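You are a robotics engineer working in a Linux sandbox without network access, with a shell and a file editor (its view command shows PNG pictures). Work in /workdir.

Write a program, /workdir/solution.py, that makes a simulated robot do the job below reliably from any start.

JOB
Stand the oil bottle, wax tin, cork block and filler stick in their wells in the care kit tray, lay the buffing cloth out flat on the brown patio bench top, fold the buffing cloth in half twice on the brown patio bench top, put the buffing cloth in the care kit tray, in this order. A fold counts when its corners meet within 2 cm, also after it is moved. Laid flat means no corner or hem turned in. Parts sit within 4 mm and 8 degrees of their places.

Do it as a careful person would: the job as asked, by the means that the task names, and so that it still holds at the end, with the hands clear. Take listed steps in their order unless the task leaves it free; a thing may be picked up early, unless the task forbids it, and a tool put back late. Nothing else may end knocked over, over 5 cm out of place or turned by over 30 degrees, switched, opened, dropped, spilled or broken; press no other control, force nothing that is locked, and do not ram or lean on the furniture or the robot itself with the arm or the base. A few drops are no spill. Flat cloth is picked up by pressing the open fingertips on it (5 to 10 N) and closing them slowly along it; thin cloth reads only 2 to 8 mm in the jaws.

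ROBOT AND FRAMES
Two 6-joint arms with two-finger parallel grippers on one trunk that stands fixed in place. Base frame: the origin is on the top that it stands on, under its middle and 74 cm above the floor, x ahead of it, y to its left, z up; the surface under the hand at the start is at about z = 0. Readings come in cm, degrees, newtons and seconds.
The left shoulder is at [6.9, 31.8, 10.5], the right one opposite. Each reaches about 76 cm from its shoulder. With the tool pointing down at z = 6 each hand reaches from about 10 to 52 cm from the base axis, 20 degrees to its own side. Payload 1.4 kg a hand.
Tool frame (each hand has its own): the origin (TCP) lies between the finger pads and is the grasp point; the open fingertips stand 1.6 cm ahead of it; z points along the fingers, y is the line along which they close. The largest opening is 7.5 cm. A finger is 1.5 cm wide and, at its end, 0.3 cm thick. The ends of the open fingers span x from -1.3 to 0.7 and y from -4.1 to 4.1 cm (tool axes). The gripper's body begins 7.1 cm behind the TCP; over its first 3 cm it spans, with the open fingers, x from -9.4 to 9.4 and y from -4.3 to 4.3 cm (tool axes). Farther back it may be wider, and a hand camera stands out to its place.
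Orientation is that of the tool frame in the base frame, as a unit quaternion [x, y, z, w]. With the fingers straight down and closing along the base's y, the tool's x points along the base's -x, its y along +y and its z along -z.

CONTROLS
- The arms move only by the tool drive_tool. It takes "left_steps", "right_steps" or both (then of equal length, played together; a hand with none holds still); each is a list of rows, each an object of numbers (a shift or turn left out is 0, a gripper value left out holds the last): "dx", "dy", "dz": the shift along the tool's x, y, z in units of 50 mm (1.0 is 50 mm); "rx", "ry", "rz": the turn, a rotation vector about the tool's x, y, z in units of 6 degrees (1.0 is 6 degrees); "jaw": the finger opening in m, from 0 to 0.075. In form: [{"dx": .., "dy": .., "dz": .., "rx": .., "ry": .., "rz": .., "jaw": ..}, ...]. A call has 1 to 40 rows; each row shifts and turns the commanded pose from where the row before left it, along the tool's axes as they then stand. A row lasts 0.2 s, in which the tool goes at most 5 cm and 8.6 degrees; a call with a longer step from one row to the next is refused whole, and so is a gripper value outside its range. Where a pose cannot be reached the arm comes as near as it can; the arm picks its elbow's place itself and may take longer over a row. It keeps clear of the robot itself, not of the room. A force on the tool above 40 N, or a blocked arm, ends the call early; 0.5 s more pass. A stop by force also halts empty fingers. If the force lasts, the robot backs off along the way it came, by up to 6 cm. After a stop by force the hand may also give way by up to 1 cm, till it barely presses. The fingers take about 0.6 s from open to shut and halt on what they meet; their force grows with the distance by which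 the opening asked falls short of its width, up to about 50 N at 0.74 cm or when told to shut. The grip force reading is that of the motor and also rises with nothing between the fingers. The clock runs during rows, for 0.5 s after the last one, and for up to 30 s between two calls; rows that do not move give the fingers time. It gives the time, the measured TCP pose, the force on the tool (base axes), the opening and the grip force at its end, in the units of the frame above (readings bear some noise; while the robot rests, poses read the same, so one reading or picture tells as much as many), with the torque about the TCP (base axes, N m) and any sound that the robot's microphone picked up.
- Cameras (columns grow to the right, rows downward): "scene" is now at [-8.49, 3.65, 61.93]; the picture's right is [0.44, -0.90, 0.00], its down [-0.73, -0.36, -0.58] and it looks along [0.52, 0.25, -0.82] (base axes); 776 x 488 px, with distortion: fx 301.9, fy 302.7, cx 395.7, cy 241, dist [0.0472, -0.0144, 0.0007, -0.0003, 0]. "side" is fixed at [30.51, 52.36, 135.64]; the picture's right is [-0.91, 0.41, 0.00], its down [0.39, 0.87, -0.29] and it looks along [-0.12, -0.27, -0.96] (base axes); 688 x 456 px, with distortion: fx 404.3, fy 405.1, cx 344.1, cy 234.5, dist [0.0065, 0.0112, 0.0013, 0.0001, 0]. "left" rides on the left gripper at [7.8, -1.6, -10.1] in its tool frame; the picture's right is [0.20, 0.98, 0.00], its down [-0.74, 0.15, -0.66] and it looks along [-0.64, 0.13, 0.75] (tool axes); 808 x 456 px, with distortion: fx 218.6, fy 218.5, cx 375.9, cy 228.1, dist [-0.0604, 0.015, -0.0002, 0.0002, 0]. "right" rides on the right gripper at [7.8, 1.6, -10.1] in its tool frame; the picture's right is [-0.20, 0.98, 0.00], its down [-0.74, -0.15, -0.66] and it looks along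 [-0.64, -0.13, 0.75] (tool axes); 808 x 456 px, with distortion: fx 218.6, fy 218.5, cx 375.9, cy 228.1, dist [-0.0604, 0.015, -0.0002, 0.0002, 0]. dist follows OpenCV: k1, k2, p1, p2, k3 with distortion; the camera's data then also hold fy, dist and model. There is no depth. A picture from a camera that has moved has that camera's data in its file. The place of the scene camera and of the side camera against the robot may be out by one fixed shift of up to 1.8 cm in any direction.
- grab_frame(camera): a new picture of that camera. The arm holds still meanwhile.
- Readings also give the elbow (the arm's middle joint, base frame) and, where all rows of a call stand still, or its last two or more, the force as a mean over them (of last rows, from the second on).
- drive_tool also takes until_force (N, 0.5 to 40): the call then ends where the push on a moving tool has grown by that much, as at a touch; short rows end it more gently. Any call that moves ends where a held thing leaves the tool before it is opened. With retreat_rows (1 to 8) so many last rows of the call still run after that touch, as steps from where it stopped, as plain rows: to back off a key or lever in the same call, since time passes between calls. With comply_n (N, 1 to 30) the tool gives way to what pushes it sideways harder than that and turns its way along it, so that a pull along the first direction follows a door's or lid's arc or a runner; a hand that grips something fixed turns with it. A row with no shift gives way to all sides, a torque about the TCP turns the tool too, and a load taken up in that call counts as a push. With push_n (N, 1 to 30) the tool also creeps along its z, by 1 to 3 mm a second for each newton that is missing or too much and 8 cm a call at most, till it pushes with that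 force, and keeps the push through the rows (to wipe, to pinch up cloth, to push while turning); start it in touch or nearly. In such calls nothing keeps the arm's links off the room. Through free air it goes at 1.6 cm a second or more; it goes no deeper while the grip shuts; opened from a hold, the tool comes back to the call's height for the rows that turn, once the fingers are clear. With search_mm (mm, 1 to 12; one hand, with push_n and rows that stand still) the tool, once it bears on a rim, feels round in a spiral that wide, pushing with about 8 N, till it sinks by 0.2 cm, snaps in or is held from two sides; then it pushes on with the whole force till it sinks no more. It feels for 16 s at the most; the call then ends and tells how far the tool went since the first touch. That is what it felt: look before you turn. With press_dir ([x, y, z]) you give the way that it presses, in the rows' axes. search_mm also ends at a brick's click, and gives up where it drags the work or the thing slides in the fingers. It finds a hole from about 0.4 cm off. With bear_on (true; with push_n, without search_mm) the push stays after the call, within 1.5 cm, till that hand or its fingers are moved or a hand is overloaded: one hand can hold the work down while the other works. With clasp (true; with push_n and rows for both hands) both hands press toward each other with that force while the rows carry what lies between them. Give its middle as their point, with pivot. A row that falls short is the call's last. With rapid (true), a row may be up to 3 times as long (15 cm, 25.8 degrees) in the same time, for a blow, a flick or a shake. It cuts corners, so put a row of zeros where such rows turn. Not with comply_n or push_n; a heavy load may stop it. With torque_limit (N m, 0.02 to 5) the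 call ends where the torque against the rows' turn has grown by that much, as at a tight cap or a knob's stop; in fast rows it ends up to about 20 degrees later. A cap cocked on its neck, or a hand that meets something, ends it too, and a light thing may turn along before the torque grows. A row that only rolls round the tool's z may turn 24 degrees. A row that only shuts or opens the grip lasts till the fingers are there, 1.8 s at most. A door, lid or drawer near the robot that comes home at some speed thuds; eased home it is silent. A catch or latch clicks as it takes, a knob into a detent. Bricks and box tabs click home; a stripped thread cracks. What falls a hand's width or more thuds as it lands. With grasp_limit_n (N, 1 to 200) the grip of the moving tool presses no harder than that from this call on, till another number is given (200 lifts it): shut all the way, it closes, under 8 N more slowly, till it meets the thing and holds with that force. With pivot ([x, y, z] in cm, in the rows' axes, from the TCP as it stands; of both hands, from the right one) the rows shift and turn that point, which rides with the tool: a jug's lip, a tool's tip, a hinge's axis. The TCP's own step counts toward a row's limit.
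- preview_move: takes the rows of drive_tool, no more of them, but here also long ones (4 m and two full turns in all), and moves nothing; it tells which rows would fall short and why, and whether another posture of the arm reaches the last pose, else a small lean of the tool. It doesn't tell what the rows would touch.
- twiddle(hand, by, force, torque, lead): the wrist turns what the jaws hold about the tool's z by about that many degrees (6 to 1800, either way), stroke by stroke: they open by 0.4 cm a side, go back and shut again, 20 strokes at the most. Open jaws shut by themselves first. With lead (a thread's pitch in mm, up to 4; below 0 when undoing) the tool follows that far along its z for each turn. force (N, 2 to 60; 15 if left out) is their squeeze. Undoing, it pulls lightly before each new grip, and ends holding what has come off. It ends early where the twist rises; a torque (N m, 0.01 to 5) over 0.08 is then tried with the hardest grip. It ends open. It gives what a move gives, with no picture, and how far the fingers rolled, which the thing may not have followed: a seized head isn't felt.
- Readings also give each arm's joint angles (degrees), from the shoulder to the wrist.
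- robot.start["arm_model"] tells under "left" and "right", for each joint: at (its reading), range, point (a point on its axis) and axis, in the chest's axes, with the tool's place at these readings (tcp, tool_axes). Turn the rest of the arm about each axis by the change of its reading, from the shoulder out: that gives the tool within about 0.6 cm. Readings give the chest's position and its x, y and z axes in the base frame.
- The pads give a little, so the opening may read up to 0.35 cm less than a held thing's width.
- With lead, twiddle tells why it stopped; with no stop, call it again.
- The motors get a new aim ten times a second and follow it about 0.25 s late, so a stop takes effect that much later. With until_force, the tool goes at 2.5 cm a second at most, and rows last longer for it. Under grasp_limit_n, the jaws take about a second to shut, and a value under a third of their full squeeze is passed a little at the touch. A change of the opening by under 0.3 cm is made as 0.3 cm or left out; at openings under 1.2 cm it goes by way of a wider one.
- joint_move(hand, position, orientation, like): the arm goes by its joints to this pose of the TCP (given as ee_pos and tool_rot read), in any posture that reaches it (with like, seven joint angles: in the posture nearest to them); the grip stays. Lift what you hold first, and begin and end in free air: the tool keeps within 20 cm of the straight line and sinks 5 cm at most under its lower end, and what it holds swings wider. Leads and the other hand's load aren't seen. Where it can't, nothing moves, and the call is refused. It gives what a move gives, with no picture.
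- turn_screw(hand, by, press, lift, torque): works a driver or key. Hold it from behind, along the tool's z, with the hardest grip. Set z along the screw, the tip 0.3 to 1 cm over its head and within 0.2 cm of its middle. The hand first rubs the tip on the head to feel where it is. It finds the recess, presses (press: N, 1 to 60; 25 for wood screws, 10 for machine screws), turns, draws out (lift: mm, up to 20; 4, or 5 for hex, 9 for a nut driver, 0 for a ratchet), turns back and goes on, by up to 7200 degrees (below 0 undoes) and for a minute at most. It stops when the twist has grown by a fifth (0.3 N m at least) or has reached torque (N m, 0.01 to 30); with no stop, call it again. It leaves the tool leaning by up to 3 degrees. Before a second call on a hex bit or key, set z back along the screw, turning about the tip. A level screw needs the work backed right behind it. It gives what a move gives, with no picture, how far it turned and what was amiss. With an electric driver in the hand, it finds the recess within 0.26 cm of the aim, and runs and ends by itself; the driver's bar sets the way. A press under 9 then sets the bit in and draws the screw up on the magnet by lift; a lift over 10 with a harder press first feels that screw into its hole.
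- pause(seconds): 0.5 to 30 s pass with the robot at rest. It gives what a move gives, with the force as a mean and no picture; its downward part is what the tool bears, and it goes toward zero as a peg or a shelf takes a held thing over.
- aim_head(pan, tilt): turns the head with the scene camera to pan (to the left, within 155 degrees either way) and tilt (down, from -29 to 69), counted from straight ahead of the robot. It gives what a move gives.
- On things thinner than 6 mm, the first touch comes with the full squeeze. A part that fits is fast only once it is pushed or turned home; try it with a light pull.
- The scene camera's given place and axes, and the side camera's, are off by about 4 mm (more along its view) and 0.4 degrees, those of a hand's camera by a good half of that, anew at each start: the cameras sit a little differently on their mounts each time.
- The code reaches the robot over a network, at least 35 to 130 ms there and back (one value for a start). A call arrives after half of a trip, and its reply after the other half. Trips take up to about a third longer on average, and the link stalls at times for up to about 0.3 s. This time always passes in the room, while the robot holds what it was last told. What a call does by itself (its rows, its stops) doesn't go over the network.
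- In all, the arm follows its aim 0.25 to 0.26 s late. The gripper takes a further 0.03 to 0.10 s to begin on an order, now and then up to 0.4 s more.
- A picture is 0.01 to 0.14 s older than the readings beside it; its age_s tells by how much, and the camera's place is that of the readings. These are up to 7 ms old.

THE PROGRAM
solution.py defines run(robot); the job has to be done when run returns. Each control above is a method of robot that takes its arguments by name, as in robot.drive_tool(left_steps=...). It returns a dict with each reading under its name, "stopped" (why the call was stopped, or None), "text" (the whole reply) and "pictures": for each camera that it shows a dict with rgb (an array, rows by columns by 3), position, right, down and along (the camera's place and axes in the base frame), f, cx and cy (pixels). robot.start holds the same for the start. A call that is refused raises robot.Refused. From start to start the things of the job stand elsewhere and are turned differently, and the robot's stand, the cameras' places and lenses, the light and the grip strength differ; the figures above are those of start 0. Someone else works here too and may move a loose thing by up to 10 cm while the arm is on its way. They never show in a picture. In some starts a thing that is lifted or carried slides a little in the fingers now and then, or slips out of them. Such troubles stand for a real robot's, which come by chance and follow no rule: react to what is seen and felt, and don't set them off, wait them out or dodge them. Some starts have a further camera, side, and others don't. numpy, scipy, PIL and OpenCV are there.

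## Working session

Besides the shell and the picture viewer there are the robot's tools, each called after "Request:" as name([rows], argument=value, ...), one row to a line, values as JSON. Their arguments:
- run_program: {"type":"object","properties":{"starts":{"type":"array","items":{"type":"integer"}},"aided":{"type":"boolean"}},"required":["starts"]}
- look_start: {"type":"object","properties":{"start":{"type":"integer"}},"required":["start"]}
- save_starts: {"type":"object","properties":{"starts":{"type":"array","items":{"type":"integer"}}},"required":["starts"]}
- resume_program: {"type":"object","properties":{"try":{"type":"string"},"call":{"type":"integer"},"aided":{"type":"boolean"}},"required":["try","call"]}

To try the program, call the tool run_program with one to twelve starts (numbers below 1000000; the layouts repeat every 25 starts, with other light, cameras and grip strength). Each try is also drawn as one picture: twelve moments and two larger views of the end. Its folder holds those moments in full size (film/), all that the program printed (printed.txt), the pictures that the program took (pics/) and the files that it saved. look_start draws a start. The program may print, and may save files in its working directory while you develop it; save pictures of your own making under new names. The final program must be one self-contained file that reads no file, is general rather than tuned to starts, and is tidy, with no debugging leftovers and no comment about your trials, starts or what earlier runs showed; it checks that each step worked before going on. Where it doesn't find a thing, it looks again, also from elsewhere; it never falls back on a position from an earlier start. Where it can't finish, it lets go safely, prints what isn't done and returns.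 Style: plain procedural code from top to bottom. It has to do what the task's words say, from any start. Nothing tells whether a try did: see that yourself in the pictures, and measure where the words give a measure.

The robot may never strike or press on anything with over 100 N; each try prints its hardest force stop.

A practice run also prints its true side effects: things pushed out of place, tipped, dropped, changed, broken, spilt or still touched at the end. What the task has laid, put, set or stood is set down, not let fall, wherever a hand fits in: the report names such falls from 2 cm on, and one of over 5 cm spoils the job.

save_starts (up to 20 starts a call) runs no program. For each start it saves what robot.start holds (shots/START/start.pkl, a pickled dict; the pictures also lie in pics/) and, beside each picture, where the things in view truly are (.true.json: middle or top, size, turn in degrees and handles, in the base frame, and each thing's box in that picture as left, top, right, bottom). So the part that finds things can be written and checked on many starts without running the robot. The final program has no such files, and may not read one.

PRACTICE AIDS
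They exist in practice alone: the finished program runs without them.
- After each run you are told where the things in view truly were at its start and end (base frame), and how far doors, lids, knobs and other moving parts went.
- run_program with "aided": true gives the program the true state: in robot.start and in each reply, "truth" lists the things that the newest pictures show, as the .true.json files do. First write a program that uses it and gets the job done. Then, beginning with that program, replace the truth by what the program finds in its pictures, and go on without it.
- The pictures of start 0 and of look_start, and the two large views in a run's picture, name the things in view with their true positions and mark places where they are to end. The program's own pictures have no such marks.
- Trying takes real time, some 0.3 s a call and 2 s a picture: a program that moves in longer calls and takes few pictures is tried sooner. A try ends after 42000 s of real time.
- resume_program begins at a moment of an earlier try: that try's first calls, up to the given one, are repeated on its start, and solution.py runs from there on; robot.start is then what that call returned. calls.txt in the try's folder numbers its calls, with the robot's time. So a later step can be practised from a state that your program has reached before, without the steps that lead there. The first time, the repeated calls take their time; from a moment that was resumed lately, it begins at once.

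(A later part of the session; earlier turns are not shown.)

```bash
cd /workdir; cat dev/src/00_head.py; sed -n 1,75p dev/src/76_fold.py
```

```text
"""Stock the care kit tray: stand four parts in their wells, then flatten, fold and stow the cloth.

Lengths are in cm and angles in degrees, in the robot's base frame unless said otherwise.
"""
import contextlib
import itertools
import math
import re
from types import SimpleNamespace

import cv2
import numpy as np
from scipy import ndimage
from scipy.optimize import least_squares
from scipy.spatial.transform import Rotation

HANDS = ("left", "right")
UP = np.array([0.0, 0.0, 1.0])
DOWN = np.diag([-1.0, 1.0, -1.0])

# The arms: pan, shoulder, elbow, wrist pitch, wrist side and roll.
ARM_BASE = {"left": np.array([6.0, 30.0, 10.5]), "right": np.array([6.0, -30.0, 10.5])}
SHOULDER_OUT, UPPER_ARM, WRIST_LINK = 2.0, 26.4, 7.4
FOREARM = np.array([24.5, 0.0, 6.0])
TOOL_OFFSET = np.array([4.4, 0.0, 16.63])
FINGERTIP = np.array([0.1, 0.0, 1.6])
JOINT_LOW = np.array([-148.0, -88.0, -68.0, -178.0, -88.0, -118.0])
JOINT_HIGH = np.array([148.0, 118.0, 57.0, -2.0, 88.0, 118.0])
STRETCHED = -46.0
# The room that the arms keep between their generously drawn outlines: in general, and while they work hand in hand.
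BERTH, CLOSE_BERTH = 1.2, -5.0
FRICTION_LAG = np.array([0.37, 1.12, 0.86, 0.78, 0.7, 0.74])
STIFFNESS = np.array([80.0, 80.0, 80.0, 10.0, 10.0, 10.0])
# How far out an arm may be: its joints' zeros, its base's place, and its camera's place and aim.
ERROR_SPREAD = np.array([1.5, 1.5, 2.0, 2.5, 2.5, 4.0] + [2.0] * 3 + [0.15] * 3 + [0.3] * 3)
# Tool poses from which a hand's camera sees the tray: offset from the tray, pitch, side tilt and roll.
CALIBRATION_VIEWS = {
    "left": (((0, 4, 20), 22, 0, 0), ((12, -4, 19), 27, 0, 0), ((8, 8, 19), 22, 0, -40),
             ((-2, -12, 20), 25, 0, 50), ((-6, 0, 18), 15, 20, 0)),
    "right": (((0, -14, 22), 35, 0, 0), ((-10, -14, 20), 22, 0, 0), ((-12, -8, 22), 30, 0, -40),
              ((6, -20, 20), 27, 0, 50), ((6, -24, 24), 35, 30, 40)),
}

# The tray, in its own frame: the origin is under its middle, x points to the rack with the wells.
TRAY_HALF, TRAY_HEIGHT, TRAY_FLOOR, RACK_TOP = (16.5, 12.8), 3.6, 0.6, 2.3
BAY_CENTRE, BAY_HALF = np.array([-3.93, 0.0]), (11.94, 12.17)
RACK_CENTRE, RACK_HALF = np.array([12.2, 0.0]), (3.67, 12.17)
TRAY_WALLS = (((-16.19, 0), (0.31, 12.8)), ((8.27, 0), (0.26, 12.8)), ((16.19, 0), (0.31, 12.8)),
              ((0, -12.49), (16.5, 0.31)), ((0, 12.49), (16.5, 0.31)))

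# Colours against the bench's, as logarithms (brightness when lit from above, red over green, green over blue),
# and how loosely they hold: steel mirrors what is round it.
AMBER, BROWN, BLACK = (-0.1, 0.2, 0.3, 1), (-0.1, 0.02, 0.13, 1), (-0.35, -0.25, -0.25, 1)
STEEL, YELLOW, CORK = (0.15, -0.22, -0.12, 2.2), (0.31, -0.07, 0.7, 1), (0.25, -0.03, 0.11, 1)
GREY, GREEN, ORANGE = (0.5, -0.19, -0.17, 1), (0.1, -0.3, -0.16, 1), (0.24, 0.02, 0.16, 1)
SHADE = np.array([-0.75, 0.07, 0.06])
# The parts in the order of the job. A size is a radius or two half sides; grip is how far above the foot
# the fingers end; sure is the score from which a sighting counts.
# A profile runs from the foot to the top's middle: share of the size, height, colour from there on.
PARTS = (
    SimpleNamespace(name="oil bottle", size=(1.95,), height=10.4, grip=4.0, sure=0.95, well=(2.08,), seat=np.array([12.28, -8.85]),
                    profile=((1, 0, BROWN), (1, 7.25, AMBER), (0.59, 8.55, BLACK), (0.59, 10.4, BLACK), (0, 10.4, None))),
    SimpleNamespace(name="wax tin", size=(2.7,), height=3.8, grip=2.05, sure=1.0, well=(2.83,), seat=np.array([12.28, -2.23]),
                    profile=((1, 0, STEEL), (1, 3.8, None), (0.91, 3.8, YELLOW), (0, 3.8, None))),
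    SimpleNamespace(name="cork block", size=(2.8, 1.8), height=3.8, grip=2.05, sure=1.25, well=(2.95, 1.95), seat=np.array([12.28, 5.02]),
                    profile=((1, 0, CORK), (1, 3.8, CORK), (0, 3.8, None))),
    SimpleNamespace(name="filler stick", size=(0.9,), height=6.8, grip=4.3, sure=1.05, well=(1.03,), seat=np.array([12.28, 9.84]),
                    profile=((1, 0, GREY), (1, 2.0, GREEN), (1, 4.35, ORANGE), (1, 6.8, ORANGE), (0, 6.8, None))),
)
GRIP_FORCE, GRIP_SLACK, RELEASE_SLACK = 40.0, 2.4, 1.0
CLOTH_STEPS = ("lay the cloth out flat", "fold it in half twice", "put it in the tray")
CLOTH_SIDE, FOLDED_SIDE, PINCH_OPENING, RIDGE_OPENING, ARCH_OPENING, SIDE_OPENING = 35.0, 17.5, 4.0, 4.4, 6.4, 4.5
# How much may seem to be missing at a corner that isn't turned in, from afar and from close by,
# and how far apart folded corners may seem to be.
CORNER_GAP, BLUNT_TIP, FOLD_SLACK = 1.3, 0.47, 1.9
# Where the halved cloth lies for the second fold, and how hard the fingers bear down to move more than its top layer.
STRIP_PLACE, LAYERS_FORCE, SCOOP_FORCE = np.array([42.0, -19.0]), 12.0, 6.0
# How far from the middle of its fold, towards the loose corners, the folded cloth is carried.
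FOLD_GRIP = 4.5
# How hanging cloth is brought down, in shares of the way and of the height: onto the bench, or over its edge.
SWOOP = (0, 0.11, 0.4, 0.69, 0.89, 0.99, 1), (1, 0.91, 0.74, 0.54, 0.3, 0.1, 0)
DRAG = (0, 0, 0.14, 0.55, 0.84, 1), (1, 0.33, 0.32, 0.26, 0.08, 0)
# --------------------------------------------------------------------------- the first fold


def facing_side(shape, angle):
    """The middle of a four-sided shape's side that faces most nearly a heading, that of the side opposite, and
    the heading which the first one faces."""
    corners = four_sides(shape).corners
    middles = (corners + np.roll(corners, -1, 0)) / 2
    side = np.argmax([unit(middles[k] - middles[k - 2]) @ direction(angle) for k in range(4)])
    return middles[side], middles[side - 2], heading(middles[side] - middles[side - 2])


def centre_on(job, shape, spots, line, opening):
    """Hover over poses on a line across the cloth; gives them shifted to where it reaches equally far on both sides."""
    hover(job, shape, spots, opening)
    centred = {}
    for hand, (position, axes) in spots.items():
        left, right = cloth_reach(job, hand, line)
        across = at_height(direction(line + 90), 0)
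        shift = (tip_of(tool(job, hand)) - tip_of(spots[hand])) @ across + (left - right) / 2
        job.trace("  centre", hand, round(left, 1), round(right, 1), round(shift, 1))
        centred[hand] = position + across * shift * (abs(shift) < 1.2 and abs(left + right - CLOTH_SIDE) < 2), axes
    job.hook("centred")
    return centred


def check_halves(job, line):
    """The cloth has to slope down from the fingers equally far on both sides of a line."""
    note(job, job.robot.pause(seconds=0.5))
    reach = np.array([cloth_reach(job, hand, line) for hand in HANDS])
    job.trace("  tent", reach.round(1).tolist())
    job.hook("tent")
    if np.abs(reach[:, 0] - reach[:, 1] - 0.1).max() > 1.25:
        raise Trouble("the cloth isn't held by its middle")


def drape(job, spots, line):
    """Lift the cloth by the line between two pinches till its halves hang together beyond the bench's edge, and draw it in."""
    first, apart = tip_of(spots["left"])[:2], norm((tip_of(spots["left"]) - tip_of(spots["right"]))[:2])
    edge, lane = job.edge, left_lane(job)

    def move(stops):
        routes = {hand: [] for hand in HANDS}
        for (point, z, share), hand in itertools.product(stops, HANDS):
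            angle = line + share * (-89 - line)
            tip = at_height(point + (hand == "right") * (apart + 0.3 + 0.7 * share) * direction(angle), z)
            axes = rot(at_height(30 * share * direction(angle), 0)) @ rot_z(angle - line) @ spots[hand][1]
            routes[hand].append(nearest_pose(job, hand, tip, axes, job.q[hand]))
        follow(job, joint_paths(job, routes, 2))

    if not all(holds_cloth(job, hand) for hand in HANDS):
        raise Trouble("the fingers don't get hold of the cloth's middle")
    move([(first, 7, 0)])
    check_halves(job, line)
    move([(first + way * ((46, lane) - first), z, share) for way, z, share in ((0, 11, 0.2), (0.1, 15, 0.5), (0.3, 19, 0.8), (1, 20, 1))])
    move([((edge + 4.5, lane + 2), 20, 1)])
    note(job, job.robot.pause(seconds=1))
    job.hook("hang")
    move([((edge + 4.5, lane + 1), 13, 1)] + [((x, lane), z, 1) for x, z in ((edge + 1.5, 9), (edge - 4, 9.5), (edge - 21, 9), (29, 4.5))])
    set_jaws(job, dict.fromkeys(HANDS, [PINCH_OPENING]))
    carry(job, {hand: [tip_of(tool(job, hand)) + (0, side, 5), tip_of(tool(job, hand)) + (3, 4 * side, 9)]
                for hand, side in zip(HANDS, (1, -1))}, step=2)


def see_fold(job, length, excess=2.2, gap=2.5):
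    """Look at the folded cloth, which has to be a rectangle of that length, without layers that stand out."""
    shape = see_cloth(job)
    job.hook("fold", shape)
    quad = four_sides(shape)
    off = np.sort(quad.sides) - (FOLDED_SIDE, FOLDED_SIDE, length, length)
    if off.min() < -5 or off.max() > excess or quad.gaps.max() > gap:
        raise Trouble("the fold has come out askew")
    return shape
```

```bash
cd /workdir/dev; cat sum2.py; echo ----; cat ts.py; echo ----; cat un.py; echo ----; cat un2.py; echo; cat t144.py; nproc; df -h /workdir | tail -1
```

```text
import sys,glob,re
for f in sorted(glob.glob(f'/workdir/runs/{sys.argv[1]}*/log.txt')):
    L=open(f).read().splitlines(); out=[]
    for l in L:
        if l.startswith('DONE filler'): out.append('parts@'+l.split()[3])
        elif l.startswith('@'):
            w=l.split(); name=w[1]
            if name in('flat','turned','moved'):
                s=('' if name=='flat' else name)+w[7]
                m=re.search(r'gaps \[(.*?)\] shear (\S+)',l)
                if m and float(w[7])>.9: g=[float(x) for x in m[1].split()]; s+=f'(g{g.index(max(g))}={max(g)},s{m[2]})'
                out.append(s)
            elif name in('fold','squared','stow'):
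                p=[float(x) for x in re.search(r'pairs \[(.*?)\]',l)[1].split()]
                out.append(f'{name.upper()}[{w[3]}]'+(f'{p[0]}/{p[1]}' if p[5]>25 else f'{p[5]}'))
        elif l.startswith('lay '): out.append('OUT' if 'True' in l else 'IN')
        elif l.startswith('turn'): out.append(l.replace(' ','_').upper())
        elif l.startswith('TROUBLE') or l.startswith('Stopped'): out.append('!<'+re.sub(r'stopped in row \d+ ','',l[8:])[:48]+'>')
        elif 'Error' in l: out.append(l)
    print('==',f.split('/')[-2],' '.join(out))
----
import dbg,core,glob,re,os
from core import *
for d in sorted(glob.glob('/workdir/runs/21[67]_*')):
    run=os.path.basename(d); job,V=dbg.load(run,lambda v:v.tag.startswith('stow')); o=[]; a=180; last=0
    for v in V:
        if v.call-last>40: a=180; o.append(f'| call {v.call} t {v.reading["time"]:.0f}')
        else: a=a+.7*(90-a)
        last=v.call; sh=cloth_shape(job,v,.8); a=facing_side(sh,a)[2]%360; C=np.array(v.truth['buffing cloth']['own_corners'])
        o.append(f'{a:.0f}({np.linalg.norm(C[:,None]-C,axis=-1).max():.1f}{"b" if sh.middle[1]>0 else ""})')
    print(run,*o)
----
"""unaided tries: rectified scene pictures and cloth area over time"""
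import sys,glob,json,re,os,pickle,numpy as np,cv2
def views(run):
    out=[]
    for f in glob.glob(f'/workdir/runs/{run}/pics/*.png'):
        n,c=os.path.basename(f)[:-4].split('_'); out.append((int(n),c,f))
    return sorted(out)
def top(f,xs=(10,70),ys=(-50,35),cell=.2,z=.2):
    j=json.load(open(f[:-4]+'.json')); im=cv2.imread(f)
    X,Y=np.meshgrid(np.arange(xs[1],xs[0],-cell),np.arange(ys[1],ys[0],-cell),indexing='ij'); P=np.stack([X,Y,X*0+z],-1)-j['position']
    d=P@j['along']; x=P@j['right']/d; y=P@j['down']/d; k=j['dist']; r=x*x+y*y; s=1+k[0]*r+k[1]*r*r
    u=j['f']*(x*s+2*k[2]*x*y+k[3]*(r+2*x*x))+j['cx']; v=j['fy']*(y*s+k[2]*(r+2*y*y)+2*k[3]*x*y)+j['cy']
    return cv2.remap(im,u.astype('f'),v.astype('f'),cv2.INTER_CUBIC)
def blob(t,cell=.2):
    b,g,r=cv2.split(cv2.GaussianBlur(t.astype('f'),(0,0),.7)); m=((g-b-.39*(r-b))/(g+b+12)/.16>.6)&(r>.9*g)
    n,l,s,c=cv2.connectedComponentsWithStats(cv2.morphologyEx(m.astype('u1'),cv2.MORPH_CLOSE,np.ones((5,5))))
    if n<2: return 0,(0,0)
    k=1+s[1:,4].argmax(); return s[k,4]*cell**2/35**2,(70-c[k][1]*cell,35-c[k][0]*cell)
def series(run): return [(n,f,*blob(top(f))) for n,c,f in views(run) if c=='scene']
def mont(ims,labs,cols,name='m1.png'):
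    h,w=ims[0].shape[:2]; M=np.zeros((-(-len(ims)//cols)*h,cols*w,3),'u1')
    for k,(i,l) in enumerate(zip(ims,labs)):
        i=cv2.resize(i,(w,h)); cv2.putText(i,l,(3,14),0,.45,(255,255,255),1,cv2.LINE_AA); M[k//cols*h:(k//cols+1)*h,k%cols*w:(k%cols+1)*w]=i
    cv2.imwrite(name,M)
if __name__=='__main__':
    S={}
    for d in sorted(glob.glob(f'/workdir/runs/{sys.argv[1]}_*')):
        run=os.path.basename(d); S[run]=series(run); print(run,' '.join(f'{n}:{a:.2f}' for n,f,a,c in S[run] if a>.1))
    pickle.dump(S,open(f'ser{sys.argv[1]}.pkl','wb'))
----
from un import *
S=pickle.load(open(f'ser{sys.argv[1]}.pkl','rb')); A=[];B=[];LA=[];LB=[]
for run,s in S.items():
    k=max(i for i,e in enumerate(s) if e[2]>.95)
    def crop(e,h,cell,z=.2): x,y=e[3]; return top(e[1],(x-h,x+h),(y-h,y+h),cell,z)
    A.append(crop(s[k],22,.12)); LA.append(f'{run[9:]} flat {s[k][0]}')
    q=next(e for e in s[k:] if e[2]<.35)
    B+= [crop(s[k+1],21,.165),crop(q,13,.102,.5),crop(s[-1],14,.11,1.)]; LB+=[f'{run[9:]} half','quarter','end']
mont(A,LA,4,'m1.png'); mont(B,LB,6,'m2.png')

from fake import *
import dbg; dbg.log=lambda *a,**k:None
core.smooth=core.smooth; core.find_corner=lambda job,hand,g,o:at_height(g,0); core.find_arch=lambda job,s,g:(g+.3*UP,.5)
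for tray in ((32.5,12),(27.5,12),(32.5,22)):
    job=pickle.load(open('../runs/195_start130/job_70.pkl','rb')); job.trace=lambda *a,**k:None; job.hook=lambda n,*a:n=="ear" and print("  ear",tip_of(tool(job,"right")).round(),round(yaw_of(tool(job,"right")))); F=Fake(job); job.tray=(np.array([*tray,0.]),job.tray[1]); true_parts(job); job.edge=tray[0]+30
    def see(tag): R=np.vstack(F.rows); F.rows=[]; print(tray,tag,'gap,clL,clR',R[:,6:9].min(0).round(1),'at',R[R[:,7].argmin(),:3].round(),R[R[:,8].argmin(),3:6].round(),'tilt',R[:,9:].max(0).round())
    lane=hem_place(job,'left',False,0)[1]; S=shape_of([(55,lane+3),(20,lane+3),(20,lane-32),(55,lane-32)])
    core.see_fold=lambda *a:None; core.see_cloth=lambda job:S
    park(job); lay_out(job,S,choose_hold(job,S,np.array([-1,0]))); see('in')
    S2=shape_of([(51,lane+3),(16,lane+3),(16,lane-32),(51,lane-32)]); core.see_cloth=lambda job:park(job) or S2; park(job); fold_once(job,S); see("fold")
    lane=left_lane(job); park(job); slide(job,np.array([36.,lane-16]),STRIP_PLACE,-93,{h:3*direction(180)+12*direction(180+s) for h,s in zip(HANDS,(-90,90))},0,5.); see('turn')
    S=shape_of([(58.3,-10),(22.9,-10),(22.9,-28),(58.3,-28)]); st=strip_layout(S); job.berth=-5; park(job)
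    o=take_open_corner(job,S,st); see('open'); take_closed_corner(job,st); see('closed'); turn_over(job,st,o); see('over')
    bay=compose(job.tray,(at_height(BAY_CENTRE,0),np.eye(3))); ready=np.array([max(bay[0][0], 26.5), min(bay[0][1] - 30, -15.5)]); park(job); take_fold(job,ready,90); see('take'); draw_in(job,bay); see('in'); park(job); see('park')
2
/dev/vda        252G   19G   63G  23% /
```

```bash
cd /workdir/dev; cat en.py; echo ---; cat fs.py; echo ---; for n in 215 216 217; do python3 en.py $n; done 2>&1 | cut -c1-200 | head -90
```

```text
from show import *
ims=[];lab=[]
for d in sorted(sum([glob.glob(f'/workdir/runs/{r}*') for r in sys.argv[1].split(',')],[])):
    run=d.split('/')[-1]; job,V=load(run,lambda v:v.tag.startswith('stow'))
    if not V: continue
    v=V[-1]; x,y,_=job.tray[0]
    ims.append(top(v,(x-19,x+11),(y-15,y+15),.1,1.)[:300,:300]); lab.append(run[9:])
mont(ims,6,1,'m1.png',lab)
---
import glob,re,sys,numpy as np
np.set_printoptions(precision=1,suppress=True,linewidth=220,sign=' ')
R=[]
for f in sorted(sum([glob.glob(f'/workdir/runs/{r}*/log.txt') for r in sys.argv[1].split(',')],[])):
    cur={}
    for l in open(f):
        if l.startswith('  overhang'): cur['o']=float(l.split()[1])
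        if l.startswith('# '):
            n=l.split()[1]; V=[np.array(x.replace(',',' ').split(),float) for x in re.findall(r'\[(.*?)\]',l)]
            cur[n]=dict(B=V[0],rel=np.array(V[1:4]),held=np.array(V[4:6]),w=V[6],z=float(re.search(r' z (\S+)',l)[1]),M=float(re.search(r'MAX (\S+)',l)[1]))
            if n=='end' and cur[n]['M']<4:
                e=cur['end']; a=cur['arc']
                print(f.split('/')[-2],'MAX',e['M'],'far',e['rel'][0],'up',e['rel'][1],e['rel'][2],'z',a['z'],'o',cur.get('o'),'deep',cur['deep']['held'][:,:2].ravel(),'arcZ',a['rel'][1:,2],'w',a['w'][1],'Bmove',(e['B']-a['B'])[:2])
                R.append(np.r_[e['rel'].ravel(),a['z']])
R=np.array(R); np.set_printoptions(precision=2); print(R.mean(0)); print(R.std(0))
---
```

```bash
cd /workdir/dev; python3 fs.py 215,216,217 | cut -c1-220; python3 ts.py 2>&1 | cut -c1-220
```

```text
215_start190 MAX 2.2 far [-0.1  0.1  0.2] up [ 0.2  0.3  0.7] [ 0.5  1.9  1. ] z 1.8 o 2.81 deep [-3.2 -3.1 -3.  -3. ] arcZ [ 4.6  4.6] w 0.26 Bmove [ 0.1 -0.2]
216_start197 MAX 1.9 far [-0.5  0.3  1.1] up [ 0.8  1.3  0.2] [ 0.7  0.8  1.1] z 1.8 o 2.61 deep [-4.3 -1.7 -4.  -2.6] arcZ [ 3.9  5.7] w 0.24 Bmove [ 0.  0.]
216_start198 MAX 1.0 far [ 0.   0.2  0.2] up [-0.1  0.   0.3] [ 0.6  0.5  0.7] z 1.7 o 2.96 deep [-3.4 -2.9 -3.9 -3. ] arcZ [ 4.   5.3] w 0.25 Bmove [ 0.1 -0.2]
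216_start199 MAX 2.3 far [ 0.6 -0.4  0.3] up [ 0.2 -0.1  0.4] [ 0.   0.9  2.1] z 1.6 o 3.21 deep [-3.2 -2.1 -3.6 -2.3] arcZ [ 3.2  4.6] w 0.25 Bmove [ 0.2 -0.2]
216_start200 MAX 1.5 far [ 0.2  0.3  0.3] up [ 0.1  0.6  0.8] [ 0.3  1.1  1. ] z 1.8 o 3.51 deep [-4.4 -2.9 -4.2 -2.9] arcZ [ 4.2  5.7] w 0.25 Bmove [-0.1 -1.1]
216_start201 MAX 0.9 far [-0.1  0.   0.2] up [ 0.2 -0.2  0.6] [ 0.3  0.   0.9] z 1.7 o 3.18 deep [-4.8 -2.3 -4.6 -2.4] arcZ [ 4.1  4.8] w 0.26 Bmove [ 0.1  0. ]
216_start202 MAX 1.3 far [-0.3  0.   0.2] up [-0.9 -0.4  0.2] [-0.6  0.   1.1] z 1.6 o 3.46 deep [-4.6 -3.4 -4.5 -3.6] arcZ [ 3.7  4.7] w 0.26 Bmove [ 0.1 -0.4]
216_start203 MAX 1.3 far [-0.1  0.   0.2] up [ 0.5 -1.1  0.1] [ 0.2 -0.6  0.4] z 1.8 o 2.45 deep [-4.  -2.7 -3.5 -3.2] arcZ [ 4.9  5.3] w 0.24 Bmove [ 0.1 -0.1]
216_start204 MAX 1.1 far [ 0.   0.1  0.8] up [ 0.   0.3  0.9] [ 0.4  0.5  0.9] z 1.8 o 2.75 deep [-3.5 -2.6 -3.6 -3.1] arcZ [ 4.7  5.3] w 0.24 Bmove [ 0.  -0.5]
216_start205 MAX 2.6 far [ 0.1  0.1  0.1] up [ 1.1  2.3 -0.1] [ 1.5  1.8  0.5] z 1.9 o 2.42 deep [-3.6 -2.  -3.5 -3. ] arcZ [ 2.6  5. ] w 0.24 Bmove [-0.3 -0.5]
216_start205 MAX 1.6 far [-0.7  0.3  0.7] up [-0.1 -0.1  1.3] [ 0.4  1.1  1.1] z 1.8 o 2.65 deep [-4.6 -2.8 -4.5 -2.6] arcZ [ 4.8  5.2] w 0.24 Bmove [ 0.1 -0.3]
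216_start206 MAX 2.5 far [-0.1 -1.4  0.3] up [ 1.2 -2.1  0.4] [ 1.5 -1.5  0.9] z 1.7 o 3.02 deep [-4.  -2.2 -3.8 -2.2] arcZ [ 2.6  4.1] w 0.24 Bmove [ 0.1 -0.1]
216_start207 MAX 1.5 far [-0.3 -0.2  0.1] up [ 0.7 -0.3  0.5] [ 0.9  0.4  0.7] z 1.7 o 2.64 deep [-4.5 -2.8 -4.2 -2.8] arcZ [ 5.2  5.6] w 0.25 Bmove [ 0.1  0. ]
216_start208 MAX 1.8 far [-0.4  0.   0.2] up [ 0.6 -0.4  0. ] [ 1.3  0.6  0.5] z 1.8 o 3.13 deep [-4.9 -1.4 -4.7 -1.1] arcZ [ 3.8  4.4] w 0.25 Bmove [ 0.  -0.2]
217_start209 MAX 0.9 far [ 0.   0.3  0.2] up [-0.3  0.2  0.3] [ 0.   0.8  0.5] z 1.8 o 3.02 deep [-3.6 -1.7 -3.7 -1.7] arcZ [ 4.9  5.2] w 0.24 Bmove [ 0.4 -0.2]
217_start210 MAX 3.2 far [-2.3  1.5  0.2] up [-0.7  1.8  0.6] [-0.3  2.7  1.7] z 1.8 o 4.11 deep [-5.5 -1.8 -6.1 -2.6] arcZ [ 2.9  5.4] w 0.24 Bmove [ 0.  0.]
217_start212 MAX 1.4 far [-0.1  0.1  0.2] up [ 1.   0.1  0.6] [ 1.2 -0.2  0.5] z 1.6 o 2.66 deep [-3.6 -2.6 -4.  -2. ] arcZ [ 5.4  5.1] w 0.25 Bmove [ 0.  0.]
217_start213 MAX 1.8 far [ 0.1 -0.1  0.3] up [ 0.   0.4  0.4] [ 1.3  0.3  1.2] z 1.8 o 2.59 deep [-2.9 -1.5 -3.5 -2.5] arcZ [ 4.  6.] w 0.25 Bmove [-0.1 -0.2]
217_start214 MAX 2.8 far [-0.3  0.6  0.3] up [ 1.2  0.6  1.8] [ 1.6  1.2  2. ] z 1.2 o 3.06 deep [-4.7 -2.2 -4.4 -2.4] arcZ [ 3.4  5.6] w 0.24 Bmove [-0.1 -0.7]
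217_start215 MAX 2.6 far [-0.6  0.2  0.4] up [ 0.2  1.9  0.6] [-0.2  2.5  0.7] z 1.7 o 3.14 deep [-5.5 -1.8 -4.6 -2.6] arcZ [ 3.1  4.5] w 0.24 Bmove [-0.1 -0.1]
217_start215 MAX 1.9 far [-0.6  0.2  0.2] up [ 0.   1.5  1.2] [-0.2  1.2  1.3] z 1.8 o 2.96 deep [-5.1 -2.2 -4.4 -3.2] arcZ [ 4.   4.8] w 0.24 Bmove [ 0.  -0.1]
217_start216 MAX 0.7 far [-0.2  0.3  0.2] up [ 0.  -0.4  0.2] [ 0.3  0.   0.6] z 1.8 o 2.9 deep [-3.5 -2.6 -3.5 -2.6] arcZ [ 4.7  5.4] w 0.26 Bmove [ 0.1 -0.1]
217_start218 MAX 1.7 far [ 0.   0.1  0.2] up [ 0.5 -0.3  1.2] [ 1.1  0.3  1.3] z 1.6 o 2.93 deep [-4.1 -2.4 -4.4 -2.4] arcZ [ 5.   5.5] w 0.23 Bmove [-0.1 -0.4]
217_start220 MAX 0.7 far [ 0.5 -0.1  0.1] up [ 0.2 -0.5  0.2] [ 0.1 -0.5  0.5] z 1.7 o 3.24 deep [-3.6 -3.1 -3.9 -3.3] arcZ [ 3.7  4.4] w 0.24 Bmove [ 0.  -0.2]
[-0.22  0.1   0.3   0.28  0.22  0.56  0.54  0.66  0.97  1.72]
[ 0.53  0.46  0.23  0.54  0.97  0.45  0.62  0.95  0.46  0.14]
216_start197 | call 569 t 1162 180(1.9) 133(1.3) 86(1.3) 89(1.1b)
216_start198 | call 449 t 911 175(1.0) 91(1.0) 88(1.0b)
216_start199 | call 545 t 1160 176(2.3) 112(2.2) 90(2.0) 84(2.3b)
216_start200 | call 481 t 971 174(1.5) 118(1.4) 106(1.4) 100(1.2) 88(1.2b)
216_start201 | call 441 t 843 183(0.9) 111(0.8) 90(0.7) 86(1.1b)
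216_start202 | call 522 t 1029 174(1.3) 83(1.3) 85(1.1b)
216_start203 | call 471 t 957 179(1.3) 131(1.2) 113(1.4) 93(1.4)
216_start204 | call 532 t 1074 176(1.1) 131(1.2) 94(0.9) 90(1.0b)
216_start205 | call 380 t 720 173(2.6) 110(2.3) 97(2.3) | call 637 t 1241 180(1.6) 129(1.5) 89(1.4) 87(1.5b)
216_start206 | call 483 t 936 175(2.5) 122(2.6) 89(2.6) 73(2.9b)
216_start207 | call 582 t 1284 181(1.5) 126(1.4) 101(1.2) 88(1.2b)
216_start208 | call 648 t 1434 171(1.8) 118(1.9) 91(1.7) 75(1.5b)
217_start209 | call 567 t 1198 178(0.9) 111(0.8) 91(0.7) 83(0.8b)
217_start210 | call 755 t 1470 170(8.3) 91(7.8) | call 1046 t 2070 188(3.2) 127(2.9) 94(3.0) 89(2.8b)
217_start211
217_start212 | call 661 t 1403 175(1.4) 113(1.3) 91(1.3) 80(1.7b)
217_start213 | call 698 t 1437 177(1.8) 113(1.8) 93(1.9) 88(1.8b)
217_start214 | call 549 t 1191 176(2.8) 81(2.6) 87(2.6) 84(1.9b)
217_start215 | call 383 t 715 174(2.6) 112(2.1) 91(1.9) | call 765 t 1556 179(1.9) 110(1.5) 89(1.4) 90(1.4b)
217_start216 | call 458 t 925 180(0.7) 115(0.8) 90(0.7) 86(0.8b)
217_start217 | call 732 t 1522 167(24.8) 118(24.8) 112(24.8) 110(24.8) 104(24.7) 91(25.0b)
217_start218 | call 641 t 1348 175(1.7) 143(1.4) 91(1.4) 83(1.3b)
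217_start219
217_start220 | call 380 t 738 174(0.7) 102(0.8) 84(0.9b)
```

```bash
cd /workdir/dev; cat > fs2.py <<'EOF'
import glob,re,sys,numpy as np
np.set_printoptions(precision=1,suppress=True,linewidth=250,sign=' ',floatmode='fixed')
R=[]
for f in sorted(sum([glob.glob(f'/workdir/runs/{r}*/log.txt') for r in sys.argv[1].split(',')],[])):
    cur={}
    for l in open(f):
        if l.startswith('  overhang'): cur['o']=float(l.split()[1]); cur['k']=0
        if l.startswith('# '):
            n=l.split()[1]; V=[np.array(x.replace(',',' ').split(),float) for x in re.findall(r'\[(.*?)\]',l)]
            if n=='arc': cur['k']+=1; n+=str(cur['k'])
            cur[n]=dict(B=V[0],rel=np.array(V[1:4]),held=np.array(V[4:6]),w=V[6],z=float(re.search(r' z (\S+)',l)[1]),M=float(re.search(r'MAX (\S+)',l)[1]))
            if n=='end' and cur[n]['M']<4: R.append((cur['end']['M'],f.split('/')[-2][9:],dict(cur)))
if __name__=='__main__':
  for M,name,c in sorted(R,key=lambda r:r[0]):
    print(name,M,'o%.1f'%c['o'],*[f"{k} {c[k]['held'].ravel()}" for k in('shut','arc3','swept')],'tip-B',(c['arc3']['rel'][1]-c['arc3']['held'][0])[:2],'end',c['end']['rel'][1:].ravel())
EOF
python3 fs2.py 215,216,217
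```

```text
216 0.7 o2.9 shut [-2.3 -2.1  1.3 -2.3 -2.5 -0.1] arc3 [ 3.0 -0.8  3.0  3.0  0.2  3.7] swept [ 3.0 -0.8  3.0  3.3  0.2  3.6] tip-B [-3.4  3.0] end [ 0.0 -0.4  0.2  0.3  0.0  0.6]
220 0.7 o3.2 shut [-3.0 -2.6  1.1 -3.1 -3.1  0.5] arc3 [ 2.8 -1.6  2.6  3.1 -1.0  3.3] swept [ 2.8 -1.5  2.6  3.2 -1.0  3.2] tip-B [-3.2  3.6] end [ 0.2 -0.5  0.2  0.1 -0.5  0.5]
201 0.9 o3.2 shut [-3.2 -1.8  1.7 -3.5 -2.3 -0.2] arc3 [ 3.1 -0.7  2.6  3.0  0.1  3.3] swept [ 3.1 -0.7  2.5  3.1  0.1  3.2] tip-B [-3.2  2.6] end [ 0.2 -0.2  0.6  0.3  0.0  0.9]
209 0.9 o3.0 shut [-2.9 -1.8  0.6 -2.8 -1.7  0.4] arc3 [ 2.6 -0.1  3.2  2.8  0.3  3.5] swept [ 2.6 -0.1  3.1  2.8  0.4  3.6] tip-B [-3.6  2.3] end [-0.3  0.2  0.3  0.0  0.8  0.5]
198 1.0 o3.0 shut [-3.0 -2.1  0.8 -3.2 -2.6 -1.2] arc3 [ 2.9 -1.2  2.4  3.1  0.2  3.7] swept [ 2.9 -1.2  2.4  3.0  0.2  3.8] tip-B [-3.3  3.5] end [-0.1  0.0  0.3  0.6  0.5  0.7]
204 1.1 o2.8 shut [-3.1 -2.1  0.9 -3.1 -2.8  0.3] arc3 [ 2.0 -0.7  3.0  2.3 -0.5  3.6] swept [ 2.0 -0.8  3.1  2.1 -0.5  3.8] tip-B [-2.9  3.2] end [ 0.0  0.3  0.9  0.4  0.5  0.9]
202 1.3 o3.5 shut [-3.9 -2.6  1.3 -3.6 -3.6 -0.7] arc3 [ 2.5 -1.9  2.4  2.4 -1.1  3.4] swept [ 2.3 -2.5  1.6  2.5 -1.2  3.4] tip-B [-3.2  3.6] end [-0.9 -0.4  0.2 -0.6  0.0  1.1]
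203 1.3 o2.5 shut [-2.9 -2.9  1.8 -2.5 -2.9  1.3] arc3 [ 2.8 -2.3  3.2  2.7 -1.5  3.6] swept [ 2.8 -2.3  3.1  2.7 -1.4  3.7] tip-B [-3.1  3.2] end [ 0.5 -1.1  0.1  0.2 -0.6  0.4]
212 1.4 o2.7 shut [-2.9 -2.1 -0.1 -3.2 -1.7  0.4] arc3 [ 3.0  0.1  3.9  3.0 -0.3  3.6] swept [ 3.1  0.1  3.8  3.0 -0.3  3.5] tip-B [-3.1  3.1] end [ 1.0  0.1  0.6  1.2 -0.2  0.5]
200 1.5 o3.5 shut [-3.8 -2.3  0.6 -3.6 -2.5 -0.1] arc3 [ 3.5 -1.1  2.5  2.7  0.3  4.0] swept [ 2.7 -2.7  0.4  2.9 -2.0  0.5] tip-B [-3.5  3.2] end [ 0.1  0.6  0.8  0.3  1.1  1.0]
207 1.5 o2.6 shut [-3.5 -2.6  0.7 -3.2 -2.6  0.1] arc3 [ 2.4 -0.8  3.6  2.5 -0.2  4.0] swept [ 2.1 -0.6  3.9  2.4 -0.1  4.1] tip-B [-2.7  3.1] end [ 0.7 -0.3  0.5  0.9  0.4  0.7]
205 1.6 o2.6 shut [-3.5 -2.8  0.4 -3.2 -2.5 -0.0] arc3 [ 1.8 -1.0  3.1  1.4 -0.1  3.5] swept [ 1.8 -0.8  3.3  1.8 -0.3  3.3] tip-B [-2.5  3.1] end [-0.1 -0.1  1.3  0.4  1.1  1.1]
218 1.7 o2.9 shut [-3.3 -2.0  1.3 -3.3 -2.3  0.0] arc3 [ 2.1 -0.6  3.5  2.1  0.3  4.0] swept [ 1.9 -0.4  3.6  2.2  0.3  3.9] tip-B [-2.8  3.1] end [ 0.5 -0.3  1.2  1.1  0.3  1.3]
208 1.8 o3.1 shut [-4.0 -1.5 -0.4 -3.9 -1.2 -0.8] arc3 [ 3.1 -0.4  2.1  3.0  0.6  2.7] swept [ 2.6 -1.5  0.9  3.0 -0.7  1.1] tip-B [-2.5  2.6] end [ 0.6 -0.4  0.0  1.3  0.6  0.5]
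213 1.8 o2.6 shut [-2.2 -1.5  1.3 -3.0 -2.4 -0.0] arc3 [ 2.1 -0.7  2.3  1.6  0.4  4.3] swept [ 2.1 -0.7  2.3  1.8  0.4  4.2] tip-B [-2.5  3.0] end [ 0.0  0.4  0.4  1.3  0.3  1.2]
197 1.9 o2.6 shut [-4.1 -1.4  0.5 -3.3 -2.5 -0.3] arc3 [ 2.7 -0.7  2.2  1.8 -0.3  4.0] swept [ 2.7 -1.1  1.5  2.3 -0.4  3.6] tip-B [-2.3  3.4] end [ 0.8  1.3  0.2  0.7  0.8  1.1]
215 1.9 o3.0 shut [-4.2 -2.2 -0.2 -3.8 -2.9 -0.2] arc3 [ 1.9 -0.7  2.3  1.6 -0.7  3.1] swept [ 2.0 -0.7  2.2  1.8 -0.8  3.0] tip-B [-2.5  3.9] end [ 0.0  1.5  1.2 -0.2  1.2  1.3]
190 2.2 o2.8 shut [-3.5 -2.2  0.3 -2.8 -2.6 -0.7] arc3 [ 2.3 -0.1  2.9  2.5  0.7  2.9] swept [ 2.3 -0.8  2.1  2.3  0.6  3.1] tip-B [-3.0  2.9] end [ 0.2  0.3  0.7  0.5  1.9  1.0]
199 2.3 o3.2 shut [-2.4 -1.8  1.5 -2.8 -2.4 -0.2] arc3 [ 2.9 -0.9  2.4  1.8  1.0  3.8] swept [ 2.9 -1.1  2.1  2.7  1.0  3.7] tip-B [-3.1  2.4] end [ 0.2 -0.1  0.4  0.0  0.9  2.1]
206 2.5 o3.0 shut [-3.5 -2.3 -0.0 -3.2 -2.3 -0.5] arc3 [ 3.0 -1.6  1.8  2.9 -0.2  3.3] swept [ 2.7 -1.8  1.5  3.0 -0.1  3.3] tip-B [-2.1  1.9] end [ 1.2 -2.1  0.4  1.5 -1.5  0.9]
205 2.6 o2.4 shut [-3.6 -1.2  0.7 -3.6 -2.3  0.1] arc3 [ 1.6 -0.6  1.0  0.6 -0.3  3.4] swept [ 1.6 -0.6  1.0  1.4 -0.1  3.1] tip-B [-1.7  4.0] end [ 1.1  2.3 -0.1  1.5  1.8  0.5]
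215 2.6 o3.1 shut [-4.6 -1.2  0.8 -3.2 -2.5 -0.9] arc3 [ 2.6 -0.6  1.5  0.9 -0.2  2.9] swept [ 2.6 -0.5  1.5  1.4 -0.4  2.5] tip-B [-2.7  4.4] end [ 0.2  1.9  0.6 -0.2  2.5  0.7]
214 2.8 o3.1 shut [-3.7 -1.3  1.6 -3.9 -1.9 -0.1] arc3 [ 3.6 -0.8  2.3  1.4  0.9  4.5] swept [ 3.1 -0.2  3.2  3.5  0.4  3.4] tip-B [-2.9  2.9] end [ 1.2  0.6  1.8  1.6  1.2  2.0]
210 3.2 o4.1 shut [-4.6 -1.1  0.1 -5.2 -2.3 -1.4] arc3 [ 2.4  0.2  1.2  2.5  1.7  3.7] swept [ 2.3  0.2  1.2  2.6  1.3  1.2] tip-B [-3.8  2.6] end [-0.7  1.8  0.6 -0.3  2.7  1.7]
```

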